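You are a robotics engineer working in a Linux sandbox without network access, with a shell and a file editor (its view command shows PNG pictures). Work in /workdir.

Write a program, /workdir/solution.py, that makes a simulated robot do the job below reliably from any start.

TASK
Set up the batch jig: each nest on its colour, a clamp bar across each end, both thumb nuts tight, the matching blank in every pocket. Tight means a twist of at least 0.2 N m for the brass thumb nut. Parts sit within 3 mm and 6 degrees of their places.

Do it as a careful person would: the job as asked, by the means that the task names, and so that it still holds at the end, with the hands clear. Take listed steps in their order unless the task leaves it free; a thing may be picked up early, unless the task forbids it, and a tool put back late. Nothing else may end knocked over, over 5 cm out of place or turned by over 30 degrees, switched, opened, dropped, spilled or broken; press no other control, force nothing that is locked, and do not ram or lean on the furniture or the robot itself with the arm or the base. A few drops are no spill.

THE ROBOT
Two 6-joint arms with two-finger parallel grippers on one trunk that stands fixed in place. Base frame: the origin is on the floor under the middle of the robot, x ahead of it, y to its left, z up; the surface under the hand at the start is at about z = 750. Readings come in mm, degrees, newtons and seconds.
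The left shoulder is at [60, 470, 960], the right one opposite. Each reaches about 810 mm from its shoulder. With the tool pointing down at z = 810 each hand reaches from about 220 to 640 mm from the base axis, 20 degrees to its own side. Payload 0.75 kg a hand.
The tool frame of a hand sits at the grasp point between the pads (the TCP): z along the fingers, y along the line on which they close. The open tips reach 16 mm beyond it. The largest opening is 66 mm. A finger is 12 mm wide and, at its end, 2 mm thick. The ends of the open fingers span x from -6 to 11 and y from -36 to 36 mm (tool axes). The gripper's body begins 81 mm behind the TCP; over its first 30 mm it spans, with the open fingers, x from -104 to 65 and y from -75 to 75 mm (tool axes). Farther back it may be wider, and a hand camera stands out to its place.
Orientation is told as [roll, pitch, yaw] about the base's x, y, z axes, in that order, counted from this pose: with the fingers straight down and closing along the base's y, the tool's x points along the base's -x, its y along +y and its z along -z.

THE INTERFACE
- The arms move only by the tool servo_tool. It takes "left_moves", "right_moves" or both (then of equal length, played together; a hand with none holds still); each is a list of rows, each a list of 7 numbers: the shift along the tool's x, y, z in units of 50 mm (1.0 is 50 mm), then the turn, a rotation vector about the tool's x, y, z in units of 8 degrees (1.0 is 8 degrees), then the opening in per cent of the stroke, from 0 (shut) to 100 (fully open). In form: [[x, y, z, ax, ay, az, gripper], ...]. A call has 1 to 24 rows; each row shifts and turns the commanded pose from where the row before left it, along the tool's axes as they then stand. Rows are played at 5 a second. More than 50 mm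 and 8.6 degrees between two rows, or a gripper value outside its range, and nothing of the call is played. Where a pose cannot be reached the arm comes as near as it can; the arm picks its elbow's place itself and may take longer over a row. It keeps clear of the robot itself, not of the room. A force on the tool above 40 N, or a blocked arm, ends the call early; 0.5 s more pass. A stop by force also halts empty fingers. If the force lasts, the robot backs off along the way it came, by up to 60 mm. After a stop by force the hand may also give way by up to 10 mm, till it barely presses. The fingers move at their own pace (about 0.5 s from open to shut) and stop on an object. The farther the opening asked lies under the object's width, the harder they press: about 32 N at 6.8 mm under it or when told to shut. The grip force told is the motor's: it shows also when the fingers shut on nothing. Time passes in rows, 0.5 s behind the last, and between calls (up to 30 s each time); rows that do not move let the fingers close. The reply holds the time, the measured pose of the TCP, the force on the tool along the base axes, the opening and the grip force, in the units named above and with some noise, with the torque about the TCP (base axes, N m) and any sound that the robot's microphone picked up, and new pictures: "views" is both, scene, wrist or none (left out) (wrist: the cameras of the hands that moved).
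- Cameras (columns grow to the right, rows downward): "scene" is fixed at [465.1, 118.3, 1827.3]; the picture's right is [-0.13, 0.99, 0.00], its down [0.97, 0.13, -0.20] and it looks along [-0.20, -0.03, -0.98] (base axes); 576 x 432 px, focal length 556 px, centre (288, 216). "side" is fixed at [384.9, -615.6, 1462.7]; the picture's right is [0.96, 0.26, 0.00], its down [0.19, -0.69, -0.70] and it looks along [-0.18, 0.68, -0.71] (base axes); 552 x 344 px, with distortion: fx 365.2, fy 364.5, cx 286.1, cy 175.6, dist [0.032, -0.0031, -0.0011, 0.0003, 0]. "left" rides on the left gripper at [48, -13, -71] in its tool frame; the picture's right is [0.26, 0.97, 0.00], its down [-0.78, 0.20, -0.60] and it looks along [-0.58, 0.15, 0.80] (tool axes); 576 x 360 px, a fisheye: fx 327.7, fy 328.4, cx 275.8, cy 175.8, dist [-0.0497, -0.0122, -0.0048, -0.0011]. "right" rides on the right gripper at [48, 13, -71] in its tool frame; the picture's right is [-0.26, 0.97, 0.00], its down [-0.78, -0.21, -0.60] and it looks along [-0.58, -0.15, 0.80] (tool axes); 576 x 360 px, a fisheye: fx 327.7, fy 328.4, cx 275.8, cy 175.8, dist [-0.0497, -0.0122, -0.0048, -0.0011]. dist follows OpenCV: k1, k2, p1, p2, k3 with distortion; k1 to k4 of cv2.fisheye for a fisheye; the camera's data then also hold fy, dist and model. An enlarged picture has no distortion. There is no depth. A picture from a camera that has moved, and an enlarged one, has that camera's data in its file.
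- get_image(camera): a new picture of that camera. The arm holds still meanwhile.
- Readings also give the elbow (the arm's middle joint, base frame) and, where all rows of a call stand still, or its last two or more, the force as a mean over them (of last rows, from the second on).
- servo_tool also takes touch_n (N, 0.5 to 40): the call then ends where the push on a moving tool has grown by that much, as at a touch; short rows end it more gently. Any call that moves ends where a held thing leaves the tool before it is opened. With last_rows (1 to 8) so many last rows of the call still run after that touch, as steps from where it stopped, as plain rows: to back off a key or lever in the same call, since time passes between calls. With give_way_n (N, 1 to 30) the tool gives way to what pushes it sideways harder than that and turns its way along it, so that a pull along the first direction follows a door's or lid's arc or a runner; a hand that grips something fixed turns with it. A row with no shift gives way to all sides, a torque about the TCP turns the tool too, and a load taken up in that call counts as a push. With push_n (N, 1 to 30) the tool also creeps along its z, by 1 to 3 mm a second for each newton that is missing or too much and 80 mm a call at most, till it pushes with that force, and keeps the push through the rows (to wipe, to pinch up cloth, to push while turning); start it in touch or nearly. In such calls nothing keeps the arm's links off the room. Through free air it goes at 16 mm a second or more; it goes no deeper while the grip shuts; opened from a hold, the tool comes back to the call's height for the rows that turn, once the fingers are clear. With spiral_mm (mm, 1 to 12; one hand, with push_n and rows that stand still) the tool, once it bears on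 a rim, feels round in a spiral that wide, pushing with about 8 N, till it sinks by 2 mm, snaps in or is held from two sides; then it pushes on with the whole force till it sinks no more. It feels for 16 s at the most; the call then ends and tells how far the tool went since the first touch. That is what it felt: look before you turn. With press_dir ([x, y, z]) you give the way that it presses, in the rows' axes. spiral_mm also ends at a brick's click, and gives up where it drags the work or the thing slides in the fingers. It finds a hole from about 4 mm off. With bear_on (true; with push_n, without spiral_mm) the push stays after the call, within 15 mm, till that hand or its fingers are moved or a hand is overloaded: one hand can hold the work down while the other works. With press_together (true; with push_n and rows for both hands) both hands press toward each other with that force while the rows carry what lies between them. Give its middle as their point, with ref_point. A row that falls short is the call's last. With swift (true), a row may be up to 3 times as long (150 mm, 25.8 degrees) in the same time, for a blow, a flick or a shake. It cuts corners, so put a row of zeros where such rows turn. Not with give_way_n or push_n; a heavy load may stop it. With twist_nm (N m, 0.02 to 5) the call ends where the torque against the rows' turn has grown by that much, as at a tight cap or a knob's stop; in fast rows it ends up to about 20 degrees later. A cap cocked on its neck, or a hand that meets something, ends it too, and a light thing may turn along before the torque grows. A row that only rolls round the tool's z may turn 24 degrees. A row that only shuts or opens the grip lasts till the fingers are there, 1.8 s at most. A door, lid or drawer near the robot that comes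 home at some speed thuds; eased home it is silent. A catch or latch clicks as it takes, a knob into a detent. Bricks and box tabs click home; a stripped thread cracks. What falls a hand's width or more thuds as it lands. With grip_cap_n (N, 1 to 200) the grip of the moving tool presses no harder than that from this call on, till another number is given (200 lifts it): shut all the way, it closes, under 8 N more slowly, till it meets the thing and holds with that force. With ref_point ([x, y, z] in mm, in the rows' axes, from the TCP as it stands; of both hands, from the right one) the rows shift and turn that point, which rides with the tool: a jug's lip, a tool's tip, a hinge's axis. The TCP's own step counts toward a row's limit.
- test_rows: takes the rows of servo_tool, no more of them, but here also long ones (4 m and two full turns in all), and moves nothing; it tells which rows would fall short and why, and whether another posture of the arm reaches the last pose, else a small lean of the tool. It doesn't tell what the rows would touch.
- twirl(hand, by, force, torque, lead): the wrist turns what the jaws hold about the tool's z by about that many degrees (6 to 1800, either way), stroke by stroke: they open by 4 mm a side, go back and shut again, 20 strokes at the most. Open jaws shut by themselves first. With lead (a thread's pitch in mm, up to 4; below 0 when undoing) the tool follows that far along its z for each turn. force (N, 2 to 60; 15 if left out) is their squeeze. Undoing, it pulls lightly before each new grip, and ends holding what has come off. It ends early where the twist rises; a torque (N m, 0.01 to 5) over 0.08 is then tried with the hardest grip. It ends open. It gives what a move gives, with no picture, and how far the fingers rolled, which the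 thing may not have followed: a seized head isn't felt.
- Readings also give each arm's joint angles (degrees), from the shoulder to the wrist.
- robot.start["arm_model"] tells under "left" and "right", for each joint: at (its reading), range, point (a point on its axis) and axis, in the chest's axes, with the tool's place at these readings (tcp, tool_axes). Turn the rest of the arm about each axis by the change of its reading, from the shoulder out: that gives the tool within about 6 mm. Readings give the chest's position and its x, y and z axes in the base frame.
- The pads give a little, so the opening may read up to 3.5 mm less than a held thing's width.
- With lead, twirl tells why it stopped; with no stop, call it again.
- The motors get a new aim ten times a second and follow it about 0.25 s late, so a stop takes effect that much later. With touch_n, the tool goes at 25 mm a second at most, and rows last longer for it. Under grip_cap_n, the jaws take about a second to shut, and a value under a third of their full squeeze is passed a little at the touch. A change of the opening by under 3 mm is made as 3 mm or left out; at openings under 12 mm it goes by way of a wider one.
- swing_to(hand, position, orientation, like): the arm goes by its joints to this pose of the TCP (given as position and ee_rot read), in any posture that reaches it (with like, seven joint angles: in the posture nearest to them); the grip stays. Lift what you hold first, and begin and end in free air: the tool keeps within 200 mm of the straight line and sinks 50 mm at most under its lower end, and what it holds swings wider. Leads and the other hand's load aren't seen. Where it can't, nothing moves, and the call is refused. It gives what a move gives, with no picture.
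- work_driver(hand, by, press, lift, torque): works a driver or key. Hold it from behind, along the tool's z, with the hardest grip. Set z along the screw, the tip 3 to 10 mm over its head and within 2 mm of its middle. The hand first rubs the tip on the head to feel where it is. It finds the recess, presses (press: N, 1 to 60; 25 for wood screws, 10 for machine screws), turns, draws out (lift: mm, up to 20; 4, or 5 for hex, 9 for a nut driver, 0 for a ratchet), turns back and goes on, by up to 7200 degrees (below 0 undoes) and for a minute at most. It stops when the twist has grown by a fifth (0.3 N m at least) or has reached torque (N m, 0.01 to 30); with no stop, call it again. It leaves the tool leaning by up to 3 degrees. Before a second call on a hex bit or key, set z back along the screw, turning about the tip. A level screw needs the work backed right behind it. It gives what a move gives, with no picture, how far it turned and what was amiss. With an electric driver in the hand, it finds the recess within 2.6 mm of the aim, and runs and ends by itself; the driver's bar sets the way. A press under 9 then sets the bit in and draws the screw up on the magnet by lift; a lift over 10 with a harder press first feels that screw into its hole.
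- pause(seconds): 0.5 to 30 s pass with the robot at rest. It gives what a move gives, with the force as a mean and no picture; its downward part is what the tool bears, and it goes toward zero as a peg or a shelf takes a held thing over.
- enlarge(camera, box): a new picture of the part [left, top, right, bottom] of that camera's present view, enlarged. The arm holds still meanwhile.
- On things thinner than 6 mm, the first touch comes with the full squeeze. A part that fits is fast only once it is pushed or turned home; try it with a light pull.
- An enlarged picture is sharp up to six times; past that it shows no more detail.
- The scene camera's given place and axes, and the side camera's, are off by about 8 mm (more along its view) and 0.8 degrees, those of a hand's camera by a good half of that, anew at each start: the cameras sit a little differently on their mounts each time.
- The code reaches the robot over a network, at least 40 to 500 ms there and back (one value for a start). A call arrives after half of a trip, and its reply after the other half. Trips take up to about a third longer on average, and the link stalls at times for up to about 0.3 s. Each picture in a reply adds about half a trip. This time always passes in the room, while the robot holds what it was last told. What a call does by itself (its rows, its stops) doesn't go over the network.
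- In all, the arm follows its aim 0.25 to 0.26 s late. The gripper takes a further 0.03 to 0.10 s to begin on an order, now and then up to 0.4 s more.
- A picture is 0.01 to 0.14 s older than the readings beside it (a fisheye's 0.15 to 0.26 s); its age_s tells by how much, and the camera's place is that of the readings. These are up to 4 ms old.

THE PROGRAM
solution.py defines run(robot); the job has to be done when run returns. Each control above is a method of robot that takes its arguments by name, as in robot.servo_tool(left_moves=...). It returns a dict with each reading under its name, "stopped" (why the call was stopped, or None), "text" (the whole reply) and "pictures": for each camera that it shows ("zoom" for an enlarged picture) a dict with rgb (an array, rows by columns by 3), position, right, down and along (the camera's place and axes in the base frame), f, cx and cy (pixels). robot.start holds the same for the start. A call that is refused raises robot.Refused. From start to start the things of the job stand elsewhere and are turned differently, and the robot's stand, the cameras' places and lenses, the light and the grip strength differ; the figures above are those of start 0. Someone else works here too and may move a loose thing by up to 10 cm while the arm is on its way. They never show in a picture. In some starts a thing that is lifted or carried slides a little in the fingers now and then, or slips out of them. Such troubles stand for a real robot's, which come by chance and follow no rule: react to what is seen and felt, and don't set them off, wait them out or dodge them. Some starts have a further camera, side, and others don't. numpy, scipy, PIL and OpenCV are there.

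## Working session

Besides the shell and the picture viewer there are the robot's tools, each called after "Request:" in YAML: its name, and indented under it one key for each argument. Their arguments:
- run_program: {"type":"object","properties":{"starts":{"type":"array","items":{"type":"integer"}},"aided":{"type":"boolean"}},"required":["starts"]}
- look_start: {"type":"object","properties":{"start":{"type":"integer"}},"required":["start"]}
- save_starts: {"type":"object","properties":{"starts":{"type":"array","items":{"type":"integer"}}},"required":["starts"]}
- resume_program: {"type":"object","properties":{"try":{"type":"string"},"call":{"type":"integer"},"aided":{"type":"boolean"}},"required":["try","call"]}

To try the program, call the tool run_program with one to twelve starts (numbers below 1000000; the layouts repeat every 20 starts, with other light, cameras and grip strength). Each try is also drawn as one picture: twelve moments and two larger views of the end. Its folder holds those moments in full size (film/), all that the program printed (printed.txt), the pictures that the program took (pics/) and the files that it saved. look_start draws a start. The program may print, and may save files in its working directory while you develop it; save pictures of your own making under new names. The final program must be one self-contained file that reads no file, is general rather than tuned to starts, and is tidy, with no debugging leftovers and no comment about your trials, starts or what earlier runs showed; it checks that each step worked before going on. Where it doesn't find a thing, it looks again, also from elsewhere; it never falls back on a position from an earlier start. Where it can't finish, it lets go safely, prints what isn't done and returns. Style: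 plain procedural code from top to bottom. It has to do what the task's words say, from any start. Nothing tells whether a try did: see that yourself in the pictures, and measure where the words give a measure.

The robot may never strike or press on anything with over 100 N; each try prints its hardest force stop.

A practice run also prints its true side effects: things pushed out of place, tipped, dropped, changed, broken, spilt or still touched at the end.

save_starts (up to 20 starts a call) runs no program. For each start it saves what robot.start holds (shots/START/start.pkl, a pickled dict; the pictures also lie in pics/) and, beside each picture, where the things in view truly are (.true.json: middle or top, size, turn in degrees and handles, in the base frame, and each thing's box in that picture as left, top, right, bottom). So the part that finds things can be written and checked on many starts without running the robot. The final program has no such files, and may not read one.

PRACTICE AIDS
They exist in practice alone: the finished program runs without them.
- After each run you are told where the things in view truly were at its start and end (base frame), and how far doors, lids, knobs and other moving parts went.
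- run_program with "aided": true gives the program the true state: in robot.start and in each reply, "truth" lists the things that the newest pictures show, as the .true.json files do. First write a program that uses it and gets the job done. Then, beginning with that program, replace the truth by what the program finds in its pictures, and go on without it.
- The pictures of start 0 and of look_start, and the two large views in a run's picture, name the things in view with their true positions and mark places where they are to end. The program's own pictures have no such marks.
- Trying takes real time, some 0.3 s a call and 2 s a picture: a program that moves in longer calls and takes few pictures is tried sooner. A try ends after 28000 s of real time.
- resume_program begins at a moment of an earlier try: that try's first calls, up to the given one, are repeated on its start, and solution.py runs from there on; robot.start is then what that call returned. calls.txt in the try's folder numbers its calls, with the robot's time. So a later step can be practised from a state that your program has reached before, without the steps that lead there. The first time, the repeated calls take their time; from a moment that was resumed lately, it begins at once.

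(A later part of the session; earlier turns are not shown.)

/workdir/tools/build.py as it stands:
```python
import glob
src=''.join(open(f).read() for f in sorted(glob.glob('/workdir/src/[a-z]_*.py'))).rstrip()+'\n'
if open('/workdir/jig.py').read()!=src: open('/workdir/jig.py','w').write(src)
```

```bash
cd /workdir; python tools/build.py; cp jig.py solution.py; cp jig.py dev/jig_037.py; rm -rf dev/src_037; cp -r src dev/src_037; awk 'length>120' solution.py | wc -l; grep -n "open(\|import " solution.py
```

```text
0
7:import itertools
8:from types import SimpleNamespace as Record
10:import cv2
11:import numpy as np
12:from numpy.linalg import inv, norm
13:from scipy.optimize import least_squares
14:from scipy.spatial import ConvexHull
15:from scipy.spatial.transform import Rotation
```

Request:
run_program:
  starts: [400,401,402,403,405,406,409,411,412,414,417,419]
  aided: false

```text
start 400: the program ran to its end; ended at 1237 s after 1094 calls; force stops 0; side effects: none; picture: runs/037_start400/film.png
truly, at the start (base frame, mm): jig plate middle [440.0, 190.0, 771.0], turned -90.0 degrees; red nest middle [387.0, 433.0, 755.0], turned 2.0 degrees; brass seal middle [340.0, 32.0, 762.0], turned 48.0 degrees; brass seal middle [305.0, -242.0, 762.0], turned -84.0 degrees; brass seal middle [451.0, -235.0, 762.0], turned 89.0 degrees; blue nest middle [427.0, 521.0, 755.0], turned -4.0 degrees; aluminium cube middle [340.0, -122.0, 762.0], turned -159.0 degrees; aluminium cube middle [355.0, -295.0, 762.0], turned -92.0 degrees; aluminium cube middle [315.0, -173.0, 762.0], turned 86.0 degrees; green nest middle [404.0, 363.0, 755.0], turned -3.0 degrees; copper hexagon middle [394.0, 3.0, 762.0], turned -178.0 degrees; copper hexagon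 middle [343.0, -38.0, 762.0], turned -83.0 degrees; copper hexagon middle [444.0, 14.0, 762.0], turned 176.0 degrees; clamp bar middle [467.0, -120.0, 755.0], turned 15.0 degrees; clamp bar middle [453.0, -179.0, 755.0], turned 6.0 degrees; brass thumb nut middle [325.0, 114.0, 760.0], turned -112.0 degrees
truly, at the end (base frame, mm): jig plate middle [440.0, 190.0, 771.0], turned -90.0 degrees; red nest middle [395.0, 190.0, 769.0], turned -90.0 degrees; brass seal middle [395.0, 143.0, 776.0], turned 5.0 degrees; brass seal middle [395.0, 190.0, 776.0], turned 90.0 degrees; brass seal middle [395.0, 237.0, 776.0], turned 80.0 degrees; blue nest middle [440.0, 189.0, 769.0], turned -90.0 degrees; aluminium cube middle [440.0, 189.0, 776.0], turned -89.0 degrees; aluminium cube middle [440.0, 142.0, 776.0], turned -90.0 degrees; aluminium cube middle [440.0, 236.0, 776.0], turned -91.0 degrees; green nest middle [485.0, 189.0, 769.0], turned -90.0 degrees; copper hexagon middle [485.0, 236.0, 776.0], turned 31.0 degrees; copper hexagon middle [485.0, 190.0, 776.0], turned 90.0 degrees; copper hexagon middle [486.0, 142.0, 776.0], turned -149.0 degrees; clamp bar middle [440.0, 274.0, 779.0], turned -180.0 degrees; clamp bar middle [440.0, 106.0, 779.0], turned -179.0 degrees; brass thumb nut middle [440.0, 274.0, 794.0], turned -101.0 degrees
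Looking again: no red nest can be found and brought to its place
The jig is set up.

start 401: the program ran to its end; ended at 1158 s after 904 calls; force stops 0; side effects: none; picture: runs/037_start401/film.png
truly, at the start (base frame, mm): jig plate middle [440.0, 140.0, 771.0], turned -90.0 degrees; red nest middle [409.0, 384.0, 755.0], turned 8.0 degrees; brass seal middle [327.0, -40.0, 762.0], turned 34.0 degrees; brass seal middle [499.0, -139.0, 762.0], turned 53.0 degrees; brass seal middle [345.0, -177.0, 762.0], turned 103.0 degrees; blue nest middle [388.0, 463.0, 755.0], turned -1.0 degrees; aluminium cube middle [325.0, 119.0, 762.0], turned 9.0 degrees; aluminium cube middle [315.0, -95.0, 762.0], turned 129.0 degrees; aluminium cube middle [411.0, -31.0, 762.0], turned 81.0 degrees; green nest middle [420.0, 312.0, 755.0], turned 0.0 degrees; copper hexagon middle [312.0, 254.0, 762.0], turned -27.0 degrees; copper hexagon middle [408.0, -111.0, 762.0], turned 160.0 degrees; copper hexagon middle [361.0, -264.0, 762.0], turned 65.0 degrees; clamp bar middle [466.0, -194.0, 755.0], turned 7.0 degrees; clamp bar middle [463.0, -295.0, 755.0], turned 44.0 degrees; brass thumb nut middle [289.0, -144.0, 760.0], turned -163.0 degrees
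truly, at the end (base frame, mm): jig plate middle [440.0, 140.0, 771.0], turned -90.0 degrees; red nest middle [395.0, 140.0, 769.0], turned -90.0 degrees; brass seal middle [395.0, 92.0, 776.0], turned -126.0 degrees; brass seal middle [395.0, 139.0, 776.0], turned 75.0 degrees; brass seal middle [395.0, 187.0, 776.0], turned -113.0 degrees; blue nest middle [440.0, 139.0, 769.0], turned -90.0 degrees; aluminium cube middle [439.0, 93.0, 776.0], turned -90.0 degrees; aluminium cube middle [440.0, 140.0, 776.0], turned 90.0 degrees; aluminium cube middle [440.0, 186.0, 776.0], turned 89.0 degrees; green nest middle [485.0, 140.0, 769.0], turned -90.0 degrees; copper hexagon middle [485.0, 92.0, 776.0], turned -150.0 degrees; copper hexagon middle [486.0, 187.0, 776.0], turned -91.0 degrees; copper hexagon middle [486.0, 140.0, 776.0], turned -150.0 degrees; clamp bar middle [440.0, 56.0, 779.0], turned 180.0 degrees; clamp bar middle [440.0, 224.0, 779.0], turned 0.0 degrees; brass thumb nut middle [440.0, 224.0, 794.0], turned -46.0 degrees
Looking again: the blue nest is not where it was
The jig is set up.

start 402: the program ran to its end; ended at 1041 s after 923 calls; force stops 0; side effects: none; picture: runs/037_start402/film.png
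truly, at the start (base frame, mm): jig plate middle [490.0, 190.0, 771.0], turned -90.0 degrees; red nest middle [472.0, 430.0, 755.0], turned 7.0 degrees; brass seal middle [356.0, 162.0, 762.0], turned -42.0 degrees; brass seal middle [415.0, -126.0, 762.0], turned -73.0 degrees; brass seal middle [485.0, -41.0, 762.0], turned 176.0 degrees; blue nest middle [468.0, 509.0, 755.0], turned -6.0 degrees; aluminium cube middle [429.0, -42.0, 762.0], turned 129.0 degrees; aluminium cube middle [480.0, -251.0, 762.0], turned 135.0 degrees; aluminium cube middle [363.0, 211.0, 762.0], turned -178.0 degrees; green nest middle [458.0, 349.0, 755.0], turned 3.0 degrees; copper hexagon middle [531.0, -42.0, 762.0], turned 94.0 degrees; copper hexagon middle [500.0, 14.0, 762.0], turned 37.0 degrees; copper hexagon middle [526.0, -277.0, 762.0], turned 96.0 degrees; clamp bar middle [519.0, -119.0, 755.0], turned -2.0 degrees; clamp bar middle [472.0, -182.0, 755.0], turned -8.0 degrees; brass thumb nut middle [380.0, 67.0, 760.0], turned -103.0 degrees
truly, at the end (base frame, mm): jig plate middle [490.0, 190.0, 771.0], turned -90.0 degrees; red nest middle [444.0, 190.0, 769.0], turned -90.0 degrees; brass seal middle [444.0, 237.0, 776.0], turned -29.0 degrees; brass seal middle [445.0, 190.0, 776.0], turned -28.0 degrees; brass seal middle [445.0, 142.0, 776.0], turned 49.0 degrees; blue nest middle [490.0, 190.0, 769.0], turned -90.0 degrees; aluminium cube middle [489.0, 142.0, 776.0], turned 90.0 degrees; aluminium cube middle [490.0, 190.0, 776.0], turned -179.0 degrees; aluminium cube middle [489.0, 236.0, 776.0], turned -180.0 degrees; green nest middle [535.0, 190.0, 769.0], turned -90.0 degrees; copper hexagon middle [535.0, 144.0, 776.0], turned 151.0 degrees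; copper hexagon middle [535.0, 238.0, 776.0], turned 150.0 degrees; copper hexagon middle [535.0, 191.0, 776.0], turned 91.0 degrees; clamp bar middle [490.0, 274.0, 779.0], turned -180.0 degrees; clamp bar middle [490.0, 106.0, 779.0], turned -180.0 degrees; brass thumb nut middle [490.0, 106.0, 794.0], turned -99.0 degrees
The jig is set up.

start 403: the program ran to its end; ended at 1110 s after 905 calls; force stops 0; side effects: none; picture: runs/037_start403/film.png
truly, at the start (base frame, mm): jig plate middle [390.0, 190.0, 771.0], turned -90.0 degrees; red nest middle [375.0, 406.0, 755.0], turned -7.0 degrees; brass seal middle [452.0, 48.0, 762.0], turned -84.0 degrees; brass seal middle [317.0, 39.0, 762.0], turned -61.0 degrees; brass seal middle [364.0, -21.0, 762.0], turned 85.0 degrees; blue nest middle [356.0, 519.0, 755.0], turned 1.0 degrees; aluminium cube middle [255.0, 25.0, 762.0], turned -152.0 degrees; aluminium cube middle [285.0, -30.0, 762.0], turned 8.0 degrees; aluminium cube middle [356.0, -148.0, 762.0], turned 127.0 degrees; green nest middle [266.0, 182.0, 755.0], turned -94.0 degrees; copper hexagon middle [289.0, -309.0, 762.0], turned 9.0 degrees; copper hexagon middle [285.0, -149.0, 762.0], turned -129.0 degrees; copper hexagon middle [416.0, -24.0, 762.0], turned -177.0 degrees; clamp bar middle [407.0, -95.0, 755.0], turned -9.0 degrees; clamp bar middle [350.0, -293.0, 755.0], turned -108.0 degrees; brass thumb nut middle [272.0, -74.0, 760.0], turned 172.0 degrees
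truly, at the end (base frame, mm): jig plate middle [390.0, 190.0, 771.0], turned -90.0 degrees; red nest middle [344.0, 189.0, 769.0], turned -90.0 degrees; brass seal middle [344.0, 190.0, 776.0], turned 135.0 degrees; brass seal middle [345.0, 236.0, 776.0], turned -45.0 degrees; brass seal middle [344.0, 143.0, 776.0], turned 44.0 degrees; blue nest middle [390.0, 189.0, 769.0], turned -90.0 degrees; aluminium cube middle [390.0, 236.0, 776.0], turned 179.0 degrees; aluminium cube middle [389.0, 143.0, 776.0], turned -90.0 degrees; aluminium cube middle [390.0, 190.0, 776.0], turned -91.0 degrees; green nest middle [435.0, 189.0, 769.0], turned -90.0 degrees; copper hexagon middle [436.0, 143.0, 776.0], turned 90.0 degrees; copper hexagon middle [435.0, 189.0, 776.0], turned -30.0 degrees; copper hexagon middle [435.0, 236.0, 776.0], turned 150.0 degrees; clamp bar middle [390.0, 106.0, 779.0], turned 180.0 degrees; clamp bar middle [390.0, 274.0, 779.0], turned 180.0 degrees; brass thumb nut middle [390.0, 106.0, 794.0], turned -161.0 degrees
The jig is set up.

start 405: the program ran to its end; ended at 1353 s after 1192 calls; force stops 0; side effects: none; picture: runs/037_start405/film.png
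truly, at the start (base frame, mm): jig plate middle [540.0, 40.0, 771.0], turned -90.0 degrees; red nest middle [528.0, 290.0, 755.0], turned 1.0 degrees; brass seal middle [546.0, -190.0, 762.0], turned 145.0 degrees; brass seal middle [416.0, 142.0, 762.0], turned -108.0 degrees; brass seal middle [467.0, -176.0, 762.0], turned 37.0 degrees; blue nest middle [502.0, 377.0, 755.0], turned 176.0 degrees; aluminium cube middle [415.0, -17.0, 762.0], turned -13.0 degrees; aluminium cube middle [439.0, -274.0, 762.0], turned -36.0 degrees; aluminium cube middle [413.0, 57.0, 762.0], turned -11.0 degrees; green nest middle [511.0, 209.0, 755.0], turned -1.0 degrees; copper hexagon middle [583.0, -486.0, 762.0], turned 24.0 degrees; copper hexagon middle [398.0, -95.0, 762.0], turned 166.0 degrees; copper hexagon middle [494.0, -246.0, 762.0], turned -3.0 degrees; clamp bar middle [526.0, -332.0, 755.0], turned -5.0 degrees; clamp bar middle [465.0, -388.0, 755.0], turned -179.0 degrees; brass thumb nut middle [414.0, -174.0, 760.0], turned -156.0 degrees
truly, at the end (base frame, mm): jig plate middle [539.0, 40.0, 771.0], turned -90.0 degrees; red nest middle [494.0, 40.0, 769.0], turned 90.0 degrees; brass seal middle [494.0, 39.0, 776.0], turned 115.0 degrees; brass seal middle [494.0, -7.0, 776.0], turned -4.0 degrees; brass seal middle [494.0, 86.0, 776.0], turned 114.0 degrees; blue nest middle [539.0, 40.0, 769.0], turned -91.0 degrees; aluminium cube middle [540.0, 87.0, 776.0], turned -91.0 degrees; aluminium cube middle [538.0, -8.0, 776.0], turned -91.0 degrees; aluminium cube middle [539.0, 40.0, 776.0], turned 89.0 degrees; green nest middle [585.0, 39.0, 769.0], turned -90.0 degrees; copper hexagon middle [585.0, 86.0, 776.0], turned 90.0 degrees; copper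 hexagon middle [585.0, -8.0, 776.0], turned 90.0 degrees; copper hexagon middle [585.0, 39.0, 776.0], turned 30.0 degrees; clamp bar middle [540.0, 124.0, 779.0], turned 0.0 degrees; clamp bar middle [539.0, -45.0, 779.0], turned 0.0 degrees; brass thumb nut middle [540.0, 124.0, 794.0], turned 145.0 degrees
Looking again: the left arm was stopped (left hand): the held thing left the tool; the commanded pose is now the measured one
Looking again: the left arm was stopped in row 1 (left hand): the held thing left the tool; the commanded pose is now the measured one
The jig is set up.

start 406: the program ran to its end; ended at 1369 s after 1040 calls; force stops 0; side effects: none; picture: runs/037_start406/film.png
truly, at the start (base frame, mm): jig plate middle [469.0, 116.0, 771.0], turned 2.0 degrees; red nest middle [455.0, 335.0, 755.0], turned -7.0 degrees; brass seal middle [418.0, -68.0, 762.0], turned -79.0 degrees; brass seal middle [385.0, -340.0, 762.0], turned 84.0 degrees; brass seal middle [561.0, -76.0, 762.0], turned -124.0 degrees; blue nest middle [444.0, 431.0, 755.0], turned 2.0 degrees; aluminium cube middle [410.0, -113.0, 762.0], turned -178.0 degrees; aluminium cube middle [361.0, -89.0, 762.0], turned 17.0 degrees; aluminium cube middle [556.0, -12.0, 762.0], turned -40.0 degrees; green nest middle [457.0, 237.0, 755.0], turned 1.0 degrees; copper hexagon middle [443.0, -178.0, 762.0], turned -109.0 degrees; copper hexagon middle [492.0, -118.0, 762.0], turned 67.0 degrees; copper hexagon middle [523.0, -183.0, 762.0], turned -118.0 degrees; clamp bar middle [418.0, -255.0, 755.0], turned -10.0 degrees; clamp bar middle [550.0, -397.0, 755.0], turned -122.0 degrees; brass thumb nut middle [356.0, -192.0, 760.0], turned -21.0 degrees
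truly, at the end (base frame, mm): jig plate middle [469.0, 116.0, 771.0], turned 2.0 degrees; red nest middle [471.0, 71.0, 769.0], turned 2.0 degrees; brass seal middle [518.0, 72.0, 777.0], turned -4.0 degrees; brass seal middle [471.0, 70.0, 776.0], turned -170.0 degrees; brass seal middle [424.0, 70.0, 776.0], turned -150.0 degrees; blue nest middle [468.0, 116.0, 769.0], turned 2.0 degrees; aluminium cube middle [469.0, 116.0, 776.0], turned 2.0 degrees; aluminium cube middle [516.0, 118.0, 776.0], turned 91.0 degrees; aluminium cube middle [421.0, 115.0, 776.0], turned 1.0 degrees; green nest middle [467.0, 161.0, 769.0], turned 2.0 degrees; copper hexagon middle [468.0, 161.0, 776.0], turned -179.0 degrees; copper hexagon middle [514.0, 163.0, 776.0], turned 122.0 degrees; copper hexagon middle [420.0, 160.0, 776.0], turned 2.0 degrees; clamp bar middle [553.0, 118.0, 779.0], turned 92.0 degrees; clamp bar middle [385.0, 114.0, 779.0], turned -88.0 degrees; brass thumb nut middle [553.0, 118.0, 794.0], turned -16.0 degrees
Looking again: the bar is not where it was
The jig is set up.

start 409: the program ran to its end; ended at 1331 s after 1118 calls; force stops 0; side effects: none; picture: runs/037_start409/film.png
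truly, at the start (base frame, mm): jig plate middle [490.0, 140.0, 771.0], turned -90.0 degrees; red nest middle [477.0, 380.0, 755.0], turned 3.0 degrees; brass seal middle [396.0, -156.0, 762.0], turned -164.0 degrees; brass seal middle [360.0, 127.0, 762.0], turned -50.0 degrees; brass seal middle [396.0, -362.0, 762.0], turned 155.0 degrees; blue nest middle [473.0, 460.0, 755.0], turned 1.0 degrees; aluminium cube middle [383.0, -24.0, 762.0], turned 39.0 degrees; aluminium cube middle [373.0, 48.0, 762.0], turned -163.0 degrees; aluminium cube middle [460.0, -23.0, 762.0], turned -59.0 degrees; green nest middle [476.0, 316.0, 755.0], turned -1.0 degrees; copper hexagon middle [512.0, -145.0, 762.0], turned 100.0 degrees; copper hexagon middle [343.0, -93.0, 762.0], turned -139.0 degrees; copper hexagon middle [441.0, -101.0, 762.0], turned -10.0 degrees; clamp bar middle [516.0, -194.0, 755.0], turned 3.0 degrees; clamp bar middle [502.0, -307.0, 755.0], turned -50.0 degrees; brass thumb nut middle [492.0, -77.0, 760.0], turned -45.0 degrees
truly, at the end (base frame, mm): jig plate middle [490.0, 140.0, 771.0], turned -90.0 degrees; red nest middle [445.0, 139.0, 769.0], turned -90.0 degrees; brass seal middle [445.0, 186.0, 776.0], turned 72.0 degrees; brass seal middle [445.0, 92.0, 776.0], turned 117.0 degrees; brass seal middle [445.0, 139.0, 776.0], turned -99.0 degrees; blue nest middle [490.0, 140.0, 769.0], turned -90.0 degrees; aluminium cube middle [489.0, 187.0, 776.0], turned -180.0 degrees; aluminium cube middle [490.0, 93.0, 776.0], turned 180.0 degrees; aluminium cube middle [490.0, 140.0, 776.0], turned 0.0 degrees; green nest middle [535.0, 140.0, 769.0], turned 90.0 degrees; copper hexagon middle [535.0, 187.0, 776.0], turned -30.0 degrees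; copper hexagon middle [536.0, 92.0, 776.0], turned -150.0 degrees; copper hexagon middle [535.0, 139.0, 776.0], turned 90.0 degrees; clamp bar middle [490.0, 224.0, 779.0], turned 0.0 degrees; clamp bar middle [490.0, 56.0, 779.0], turned 180.0 degrees; brass thumb nut middle [490.0, 56.0, 794.0], turned -120.0 degrees
Looking again: the left arm was stopped (left hand): the held thing left the tool; the commanded pose is now the measured one
Looking again: the left arm was stopped in row 6 (left hand): the held thing left the tool; the commanded pose is now the measured one
Looking again: the cube is not where it was
The jig is set up.

start 411: the program ran to its end; ended at 1411 s after 1074 calls; force stops 0; side effects: none; picture: runs/037_start411/film.png
truly, at the start (base frame, mm): jig plate middle [490.0, 40.0, 771.0], turned -90.0 degrees; red nest middle [452.0, 291.0, 755.0], turned 0.0 degrees; brass seal middle [541.0, -222.0, 762.0], turned -95.0 degrees; brass seal middle [379.0, 36.0, 762.0], turned 173.0 degrees; brass seal middle [386.0, -337.0, 762.0], turned -70.0 degrees; blue nest middle [465.0, 367.0, 755.0], turned -8.0 degrees; aluminium cube middle [451.0, -220.0, 762.0], turned -165.0 degrees; aluminium cube middle [439.0, -166.0, 762.0], turned -179.0 degrees; aluminium cube middle [513.0, -175.0, 762.0], turned -41.0 degrees; green nest middle [445.0, 207.0, 755.0], turned -172.0 degrees; copper hexagon middle [458.0, -105.0, 762.0], turned 4.0 degrees; copper hexagon middle [359.0, -210.0, 762.0], turned -26.0 degrees; copper hexagon middle [451.0, -410.0, 762.0], turned -40.0 degrees; clamp bar middle [505.0, -274.0, 755.0], turned 4.0 degrees; clamp bar middle [486.0, -351.0, 755.0], turned 12.0 degrees; brass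 thumb nut middle [370.0, -77.0, 760.0], turned 70.0 degrees
truly, at the end (base frame, mm): jig plate middle [490.0, 40.0, 771.0], turned -90.0 degrees; red nest middle [445.0, 40.0, 769.0], turned 90.0 degrees; brass seal middle [445.0, -7.0, 778.0], turned 0.0 degrees; brass seal middle [445.0, 87.0, 776.0], turned 143.0 degrees; brass seal middle [445.0, 40.0, 776.0], turned -153.0 degrees; blue nest middle [490.0, 40.0, 769.0], turned 90.0 degrees; aluminium cube middle [490.0, -7.0, 776.0], turned 0.0 degrees; aluminium cube middle [490.0, 41.0, 776.0], turned 0.0 degrees; aluminium cube middle [490.0, 87.0, 776.0], turned -90.0 degrees; green nest middle [535.0, 40.0, 769.0], turned -90.0 degrees; copper hexagon middle [536.0, 86.0, 776.0], turned 30.0 degrees; copper hexagon middle [535.0, 40.0, 776.0], turned 150.0 degrees; copper hexagon middle [535.0, -7.0, 776.0], turned -150.0 degrees; clamp bar middle [489.0, -44.0, 779.0], turned 0.0 degrees; clamp bar middle [490.0, 124.0, 779.0], turned -180.0 degrees; brass thumb nut middle [490.0, -44.0, 794.0], turned -18.0 degrees
Looking again: the left arm was stopped in row 13 (left hand): the held thing left the tool; the commanded pose is now the measured one
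Looking again: the right arm was stopped in row 1 (right hand): the held thing left the tool; the commanded pose is now the measured one
The jig is set up.

start 412: the program ran to its end; ended at 1765 s after 1246 calls; force stops 0; side effects: none; picture: runs/037_start412/film.png
truly, at the start (base frame, mm): jig plate middle [313.0, 148.0, 771.0], turned -88.0 degrees; red nest middle [320.0, 375.0, 755.0], turned -2.0 degrees; brass seal middle [206.0, -155.0, 762.0], turned -154.0 degrees; brass seal middle [392.0, -138.0, 762.0], turned -176.0 degrees; brass seal middle [227.0, -257.0, 762.0], turned 129.0 degrees; blue nest middle [320.0, 447.0, 755.0], turned 4.0 degrees; aluminium cube middle [391.0, -22.0, 762.0], turned -9.0 degrees; aluminium cube middle [344.0, -36.0, 762.0], turned 109.0 degrees; aluminium cube middle [224.0, -50.0, 762.0], turned -29.0 degrees; green nest middle [320.0, 312.0, 755.0], turned 0.0 degrees; copper hexagon middle [299.0, -76.0, 762.0], turned -84.0 degrees; copper hexagon middle [292.0, -7.0, 762.0], turned -66.0 degrees; copper hexagon middle [378.0, -87.0, 762.0], turned 149.0 degrees; clamp bar middle [358.0, -184.0, 755.0], turned 3.0 degrees; clamp bar middle [355.0, -249.0, 755.0], turned 150.0 degrees; brass thumb nut middle [293.0, -127.0, 760.0], turned 175.0 degrees
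truly, at the end (base frame, mm): jig plate middle [313.0, 148.0, 771.0], turned -88.0 degrees; red nest middle [268.0, 147.0, 769.0], turned -88.0 degrees; brass seal middle [266.0, 194.0, 776.0], turned -163.0 degrees; brass seal middle [269.0, 100.0, 776.0], turned -125.0 degrees; brass seal middle [268.0, 147.0, 776.0], turned 39.0 degrees; blue nest middle [313.0, 148.0, 769.0], turned 92.0 degrees; aluminium cube middle [315.0, 101.0, 776.0], turned -89.0 degrees; aluminium cube middle [312.0, 195.0, 776.0], turned -179.0 degrees; aluminium cube middle [313.0, 148.0, 776.0], turned -178.0 degrees; green nest middle [358.0, 150.0, 769.0], turned -88.0 degrees; copper hexagon middle [358.0, 150.0, 776.0], turned 151.0 degrees; copper hexagon middle [357.0, 197.0, 776.0], turned -148.0 degrees; copper hexagon middle [359.0, 103.0, 776.0], turned 32.0 degrees; clamp bar middle [315.0, 64.0, 779.0], turned 2.0 degrees; clamp bar middle [311.0, 232.0, 779.0], turned 2.0 degrees; brass thumb nut middle [316.0, 64.0, 794.0], turned 41.0 degrees
Looking again: the left arm was stopped (left hand): the held thing left the tool; the commanded pose is now the measured one
Looking again: the right arm was stopped (right hand): the held thing left the tool; the commanded pose is now the measured one
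Looking again: the hexagon is not where it was
Looking again: the hexagon is not where it was
Looking again: the hexagon is not where it was
Looking again: the hexagon is not where it was
Looking again: the hexagon is not where it was
Looking again: the hexagon is not where it was
The jig is set up.

start 414: the program ran to its end; ended at 1148 s after 943 calls; force stops 0; side effects: none; picture: runs/037_start414/film.png
truly, at the start (base frame, mm): jig plate middle [340.0, 190.0, 771.0], turned -90.0 degrees; red nest middle [311.0, 439.0, 755.0], turned -2.0 degrees; brass seal middle [228.0, 231.0, 762.0], turned -12.0 degrees; brass seal middle [254.0, -27.0, 762.0], turned 107.0 degrees; brass seal middle [306.0, 40.0, 762.0], turned 171.0 degrees; blue nest middle [322.0, 523.0, 755.0], turned -2.0 degrees; aluminium cube middle [387.0, -262.0, 762.0], turned -56.0 degrees; aluminium cube middle [213.0, 104.0, 762.0], turned -40.0 degrees; aluminium cube middle [235.0, 34.0, 762.0], turned -155.0 degrees; green nest middle [301.0, 363.0, 755.0], turned 0.0 degrees; copper hexagon middle [382.0, -160.0, 762.0], turned -1.0 degrees; copper hexagon middle [225.0, -83.0, 762.0], turned 17.0 degrees; copper hexagon middle [391.0, -10.0, 762.0], turned 33.0 degrees; clamp bar middle [327.0, -91.0, 755.0], turned 106.0 degrees; clamp bar middle [222.0, -247.0, 755.0], turned -76.0 degrees; brass thumb nut middle [332.0, -229.0, 760.0], turned 87.0 degrees
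truly, at the end (base frame, mm): jig plate middle [340.0, 190.0, 771.0], turned -90.0 degrees; red nest middle [295.0, 190.0, 769.0], turned -90.0 degrees; brass seal middle [294.0, 190.0, 776.0], turned -74.0 degrees; brass seal middle [295.0, 143.0, 776.0], turned -167.0 degrees; brass seal middle [294.0, 237.0, 776.0], turned -157.0 degrees; blue nest middle [340.0, 190.0, 769.0], turned -90.0 degrees; aluminium cube middle [341.0, 191.0, 776.0], turned 90.0 degrees; aluminium cube middle [340.0, 144.0, 776.0], turned -89.0 degrees; aluminium cube middle [340.0, 238.0, 776.0], turned -90.0 degrees; green nest middle [385.0, 190.0, 769.0], turned -90.0 degrees; copper hexagon middle [385.0, 190.0, 776.0], turned 30.0 degrees; copper hexagon middle [385.0, 143.0, 776.0], turned 90.0 degrees; copper hexagon middle [385.0, 237.0, 776.0], turned -29.0 degrees; clamp bar middle [340.0, 274.0, 779.0], turned 0.0 degrees; clamp bar middle [340.0, 106.0, 779.0], turned 0.0 degrees; brass thumb nut middle [340.0, 274.0, 794.0], turned 88.0 degrees
Looking again: the left arm was stopped (left hand): the held thing left the tool; the commanded pose is now the measured one
Looking again: the left arm was stopped in row 4 (left hand): the held thing left the tool; the commanded pose is now the measured one
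The jig is set up.

start 417: the program ran to its end; ended at 1103 s after 818 calls; force stops 0; side effects: none; picture: runs/037_start417/film.png
truly, at the start (base frame, mm): jig plate middle [363.0, 38.0, 771.0], turned -3.0 degrees; red nest middle [354.0, 273.0, 755.0], turned 0.0 degrees; brass seal middle [361.0, -95.0, 762.0], turned 108.0 degrees; brass seal middle [419.0, -183.0, 762.0], turned 104.0 degrees; brass seal middle [352.0, -219.0, 762.0], turned 81.0 degrees; blue nest middle [380.0, 366.0, 755.0], turned 1.0 degrees; aluminium cube middle [291.0, -78.0, 762.0], turned -28.0 degrees; aluminium cube middle [300.0, -359.0, 762.0], turned -4.0 degrees; aluminium cube middle [452.0, -124.0, 762.0], turned -35.0 degrees; green nest middle [365.0, 167.0, 755.0], turned -2.0 degrees; copper hexagon middle [281.0, -216.0, 762.0], turned 117.0 degrees; copper hexagon middle [291.0, -152.0, 762.0], turned 96.0 degrees; copper hexagon middle [312.0, -298.0, 762.0], turned 104.0 degrees; clamp bar middle [414.0, -270.0, 755.0], turned 8.0 degrees; clamp bar middle [310.0, -419.0, 755.0], turned -14.0 degrees; brass thumb nut middle [260.0, -274.0, 760.0], turned -144.0 degrees
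truly, at the end (base frame, mm): jig plate middle [363.0, 38.0, 771.0], turned -3.0 degrees; red nest middle [361.0, -7.0, 769.0], turned -3.0 degrees; brass seal middle [408.0, -9.0, 776.0], turned -151.0 degrees; brass seal middle [314.0, -4.0, 776.0], turned 123.0 degrees; brass seal middle [361.0, -6.0, 776.0], turned 101.0 degrees; blue nest middle [363.0, 38.0, 769.0], turned -4.0 degrees; aluminium cube middle [316.0, 41.0, 776.0], turned -93.0 degrees; aluminium cube middle [410.0, 36.0, 776.0], turned 176.0 degrees; aluminium cube middle [364.0, 39.0, 776.0], turned -4.0 degrees; green nest middle [365.0, 83.0, 769.0], turned -3.0 degrees; copper hexagon middle [412.0, 80.0, 776.0], turned -4.0 degrees; copper hexagon middle [318.0, 86.0, 776.0], turned -4.0 degrees; copper hexagon middle [365.0, 82.0, 776.0], turned -3.0 degrees; clamp bar middle [447.0, 34.0, 779.0], turned -93.0 degrees; clamp bar middle [280.0, 43.0, 779.0], turned 87.0 degrees; brass thumb nut middle [279.0, 43.0, 794.0], turned 167.0 degrees
The jig is set up.

start 419: the program ran to its end; ended at 396 s after 322 calls; force stops 0; side effects: none; picture: runs/037_start419/film.png
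truly, at the start (base frame, mm): jig plate middle [490.0, -10.0, 771.0], turned -90.0 degrees; red nest middle [442.0, 235.0, 755.0], turned 4.0 degrees; brass seal middle [362.0, -44.0, 762.0], turned -93.0 degrees; brass seal middle [403.0, -365.0, 762.0], turned -108.0 degrees; brass seal middle [499.0, -528.0, 762.0], turned 42.0 degrees; blue nest middle [458.0, 321.0, 755.0], turned 6.0 degrees; aluminium cube middle [347.0, 72.0, 762.0], turned 130.0 degrees; aluminium cube middle [427.0, -199.0, 762.0], turned -32.0 degrees; aluminium cube middle [364.0, -218.0, 762.0], turned 3.0 degrees; green nest middle [462.0, 163.0, 755.0], turned -1.0 degrees; copper hexagon middle [367.0, -438.0, 762.0], turned 172.0 degrees; copper hexagon middle [449.0, -272.0, 762.0], turned -14.0 degrees; copper hexagon middle [541.0, -196.0, 762.0], turned 100.0 degrees; clamp bar middle [510.0, -347.0, 755.0], turned -5.0 degrees; clamp bar middle [512.0, -390.0, 755.0], turned -4.0 degrees; brass thumb nut middle [375.0, -148.0, 760.0], turned -62.0 degrees
truly, at the end (base frame, mm): jig plate middle [490.0, -10.0, 771.0], turned -90.0 degrees; red nest middle [445.0, -10.0, 769.0], turned 90.0 degrees; brass seal middle [442.0, -156.0, 762.0], turned -43.0 degrees; brass seal middle [403.0, -365.0, 762.0], turned -108.0 degrees; brass seal middle [499.0, -528.0, 762.0], turned 42.0 degrees; blue nest middle [458.0, 321.0, 755.0], turned 6.0 degrees; aluminium cube middle [453.0, 142.0, 762.0], turned -135.0 degrees; aluminium cube middle [427.0, -199.0, 762.0], turned -32.0 degrees; aluminium cube middle [364.0, -218.0, 762.0], turned 3.0 degrees; green nest middle [586.0, -6.0, 762.0], turned -90.0 degrees; copper hexagon middle [367.0, -438.0, 762.0], turned 172.0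 degrees; copper hexagon middle [449.0, -272.0, 762.0], turned -14.0 degrees; copper hexagon middle [541.0, -196.0, 762.0], turned 100.0 degrees; clamp bar middle [510.0, -347.0, 755.0], turned -5.0 degrees; clamp bar middle [512.0, -390.0, 755.0], turned -4.0 degrees; brass thumb nut middle [375.0, -148.0, 760.0], turned -62.0 degrees
Looking again: the left arm was stopped (left hand): the held thing left the tool; the commanded pose is now the measured one
Looking again: no green nest can be found and brought to its place
Looking again: no green nest can be found and brought to its place
Looking again: no green nest can be found and brought to its place
Looking again: no green nest can be found and brought to its place
Looking again: no green nest can be found and brought to its place
Looking again: no green nest can be found and brought to its place
Looking again: no green nest can be found and brought to its place
Looking again: no green nest can be found and brought to its place
Looking again: no green nest can be found and brought to its place
Looking again: no green nest can be found and brought to its place
Not done: green nest, blue nest, bar, bar, nut, nut, seal, seal, seal, hexagon, hexagon, hexagon, cube, cube, cube
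```

```bash
cd /workdir; ls runs/037_start419 runs/037_start419/pics | head -70 | tr '\n' ' '; sed -n 128,160p runs/037_start419/calls.txt | cut -c1-190
```

```text
runs/037_start419: calls.txt film film.png pics printed.txt solution.py  runs/037_start419/pics: 000_left.json 000_left.png 000_right.json 000_right.png 000_scene.json 000_scene.png 000_side.json 000_side.png 008_scene.json 008_scene.png 009_zoom.json 009_zoom.png 010_zoom.json 010_zoom.png 011_zoom.json 011_zoom.png 012_zoom.json 012_zoom.png 013_zoom.json 013_zoom.png 014_zoom.json 014_zoom.png 015_zoom.json 015_zoom.png 016_zoom.json 016_zoom.png 017_zoom.json 017_zoom.png 022_left.json 022_left.png 026_left.json 026_left.png 029_left.json 029_left.png 033_left.json 033_left.png 036_left.json 036_left.png 040_left.json 040_left.png 043_left.json 043_left.png 047_left.json 047_left.png 053_right.json 053_right.png 057_right.json 057_right.png 060_right.json 060_right.png 064_right.json 064_right.png 067_right.json 067_right.png 071_right.json 071_right.png 074_right.json 074_right.png 078_right.json 078_right.png 084_left.json 128 157.3 s get_image
129 158.5 s swing_to
130 159.3 s swing_to
131 160.1 s swing_to
132 161.2 s pause
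133 161.2 s get_image
134 162.1 s swing_to
135 162.9 s swing_to
136 163.7 s swing_to
137 164.5 s swing_to
138 165.6 s pause
139 165.6 s get_image
140 166.5 s swing_to
141 167.2 s swing_to
142 168.0 s swing_to
143 168.8 s swing_to
144 169.7 s servo_tool
145 170.5 s swing_to
146 171.3 s swing_to
147 172.4 s pause
148 172.4 s get_image
149 175.8 s servo_tool
150 177.2 s swing_to
151 178.3 s pause
152 178.3 s get_image
153 179.2 s swing_to
154 180.0 s swing_to
155 180.8 s swing_to
156 181.6 s swing_to
157 182.6 s servo_tool
158 183.4 s swing_to
159 184.2 s swing_to
160 187.6 s servo_tool
```

View /workdir/runs/037_start419/film.png

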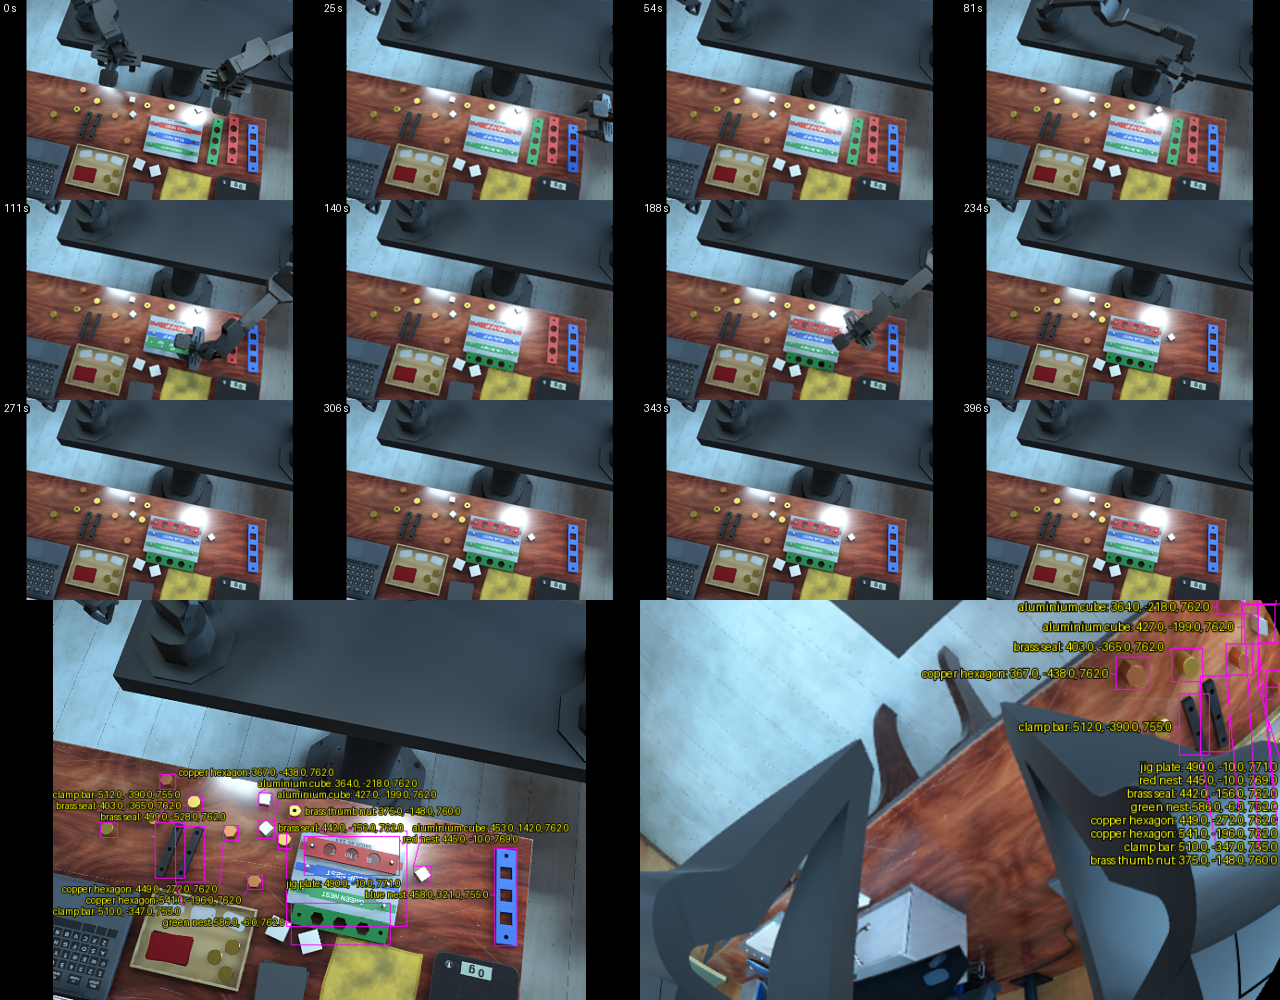

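```bash
cd /workdir; ls; cmp solution.py dev/jig_037.py && echo same; wc -l src/*.py; ls tools
```

```text
__pycache__
dev
dev_solution.py
jig.py
pics
resume.txt
runs
shots
solution.py
src
start0
tools
view
same
   77 src/a_head.py
  183 src/b_shapes.py
  262 src/c_vision.py
  271 src/d_arms.py
  114 src/e_calibrate.py
  209 src/f_survey.py
  165 src/g_plan.py
  120 src/h_handle.py
  253 src/i_seat.py
   96 src/j_job.py
 1750 total
__pycache__
an1.py
an10.py
an11.py
an12.py
an13.py
an14.py
an15.py
an16.py
an17.py
an18.py
an19.py
an2.py
an20.py
an21.py
an22.py
an23.py
an24.py
an25.py
an26.py
an27.py
an28.py
an29.py
an3.py
an30.py
an31.py
an32.py
an33.py
an34.py
an35.py
an36.py
an37.py
an38.py
an39.py
an4.py
an40.py
an41.py
an42.py
an43.py
an44.py
an45.py
an46.py
an47.py
an48.py
an49.py
an5.py
an50.py
an51.py
an52.py
an53.py
an54.py
an55.py
an56.py
an57.py
an58.py
an59.py
an6.py
an60.py
an61.py
an62.py
an63.py
an64.py
an65.py
an66.py
an67.py
an68.py
an69.py
an7.py
an70.py
an71.py
an72.py
an73.py
an74.py
an75.py
an76.py
an77.py
an78.py
an79.py
an8.py
an80.py
an81.py
an82.py
an83.py
an9.py
build.py
calls.py
common.py
dv.py
ed.py
endstate.py
layouts.py
meas.py
mont.py
plot.py
seg.sh
sheet.py
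times.py
wrap.py
```

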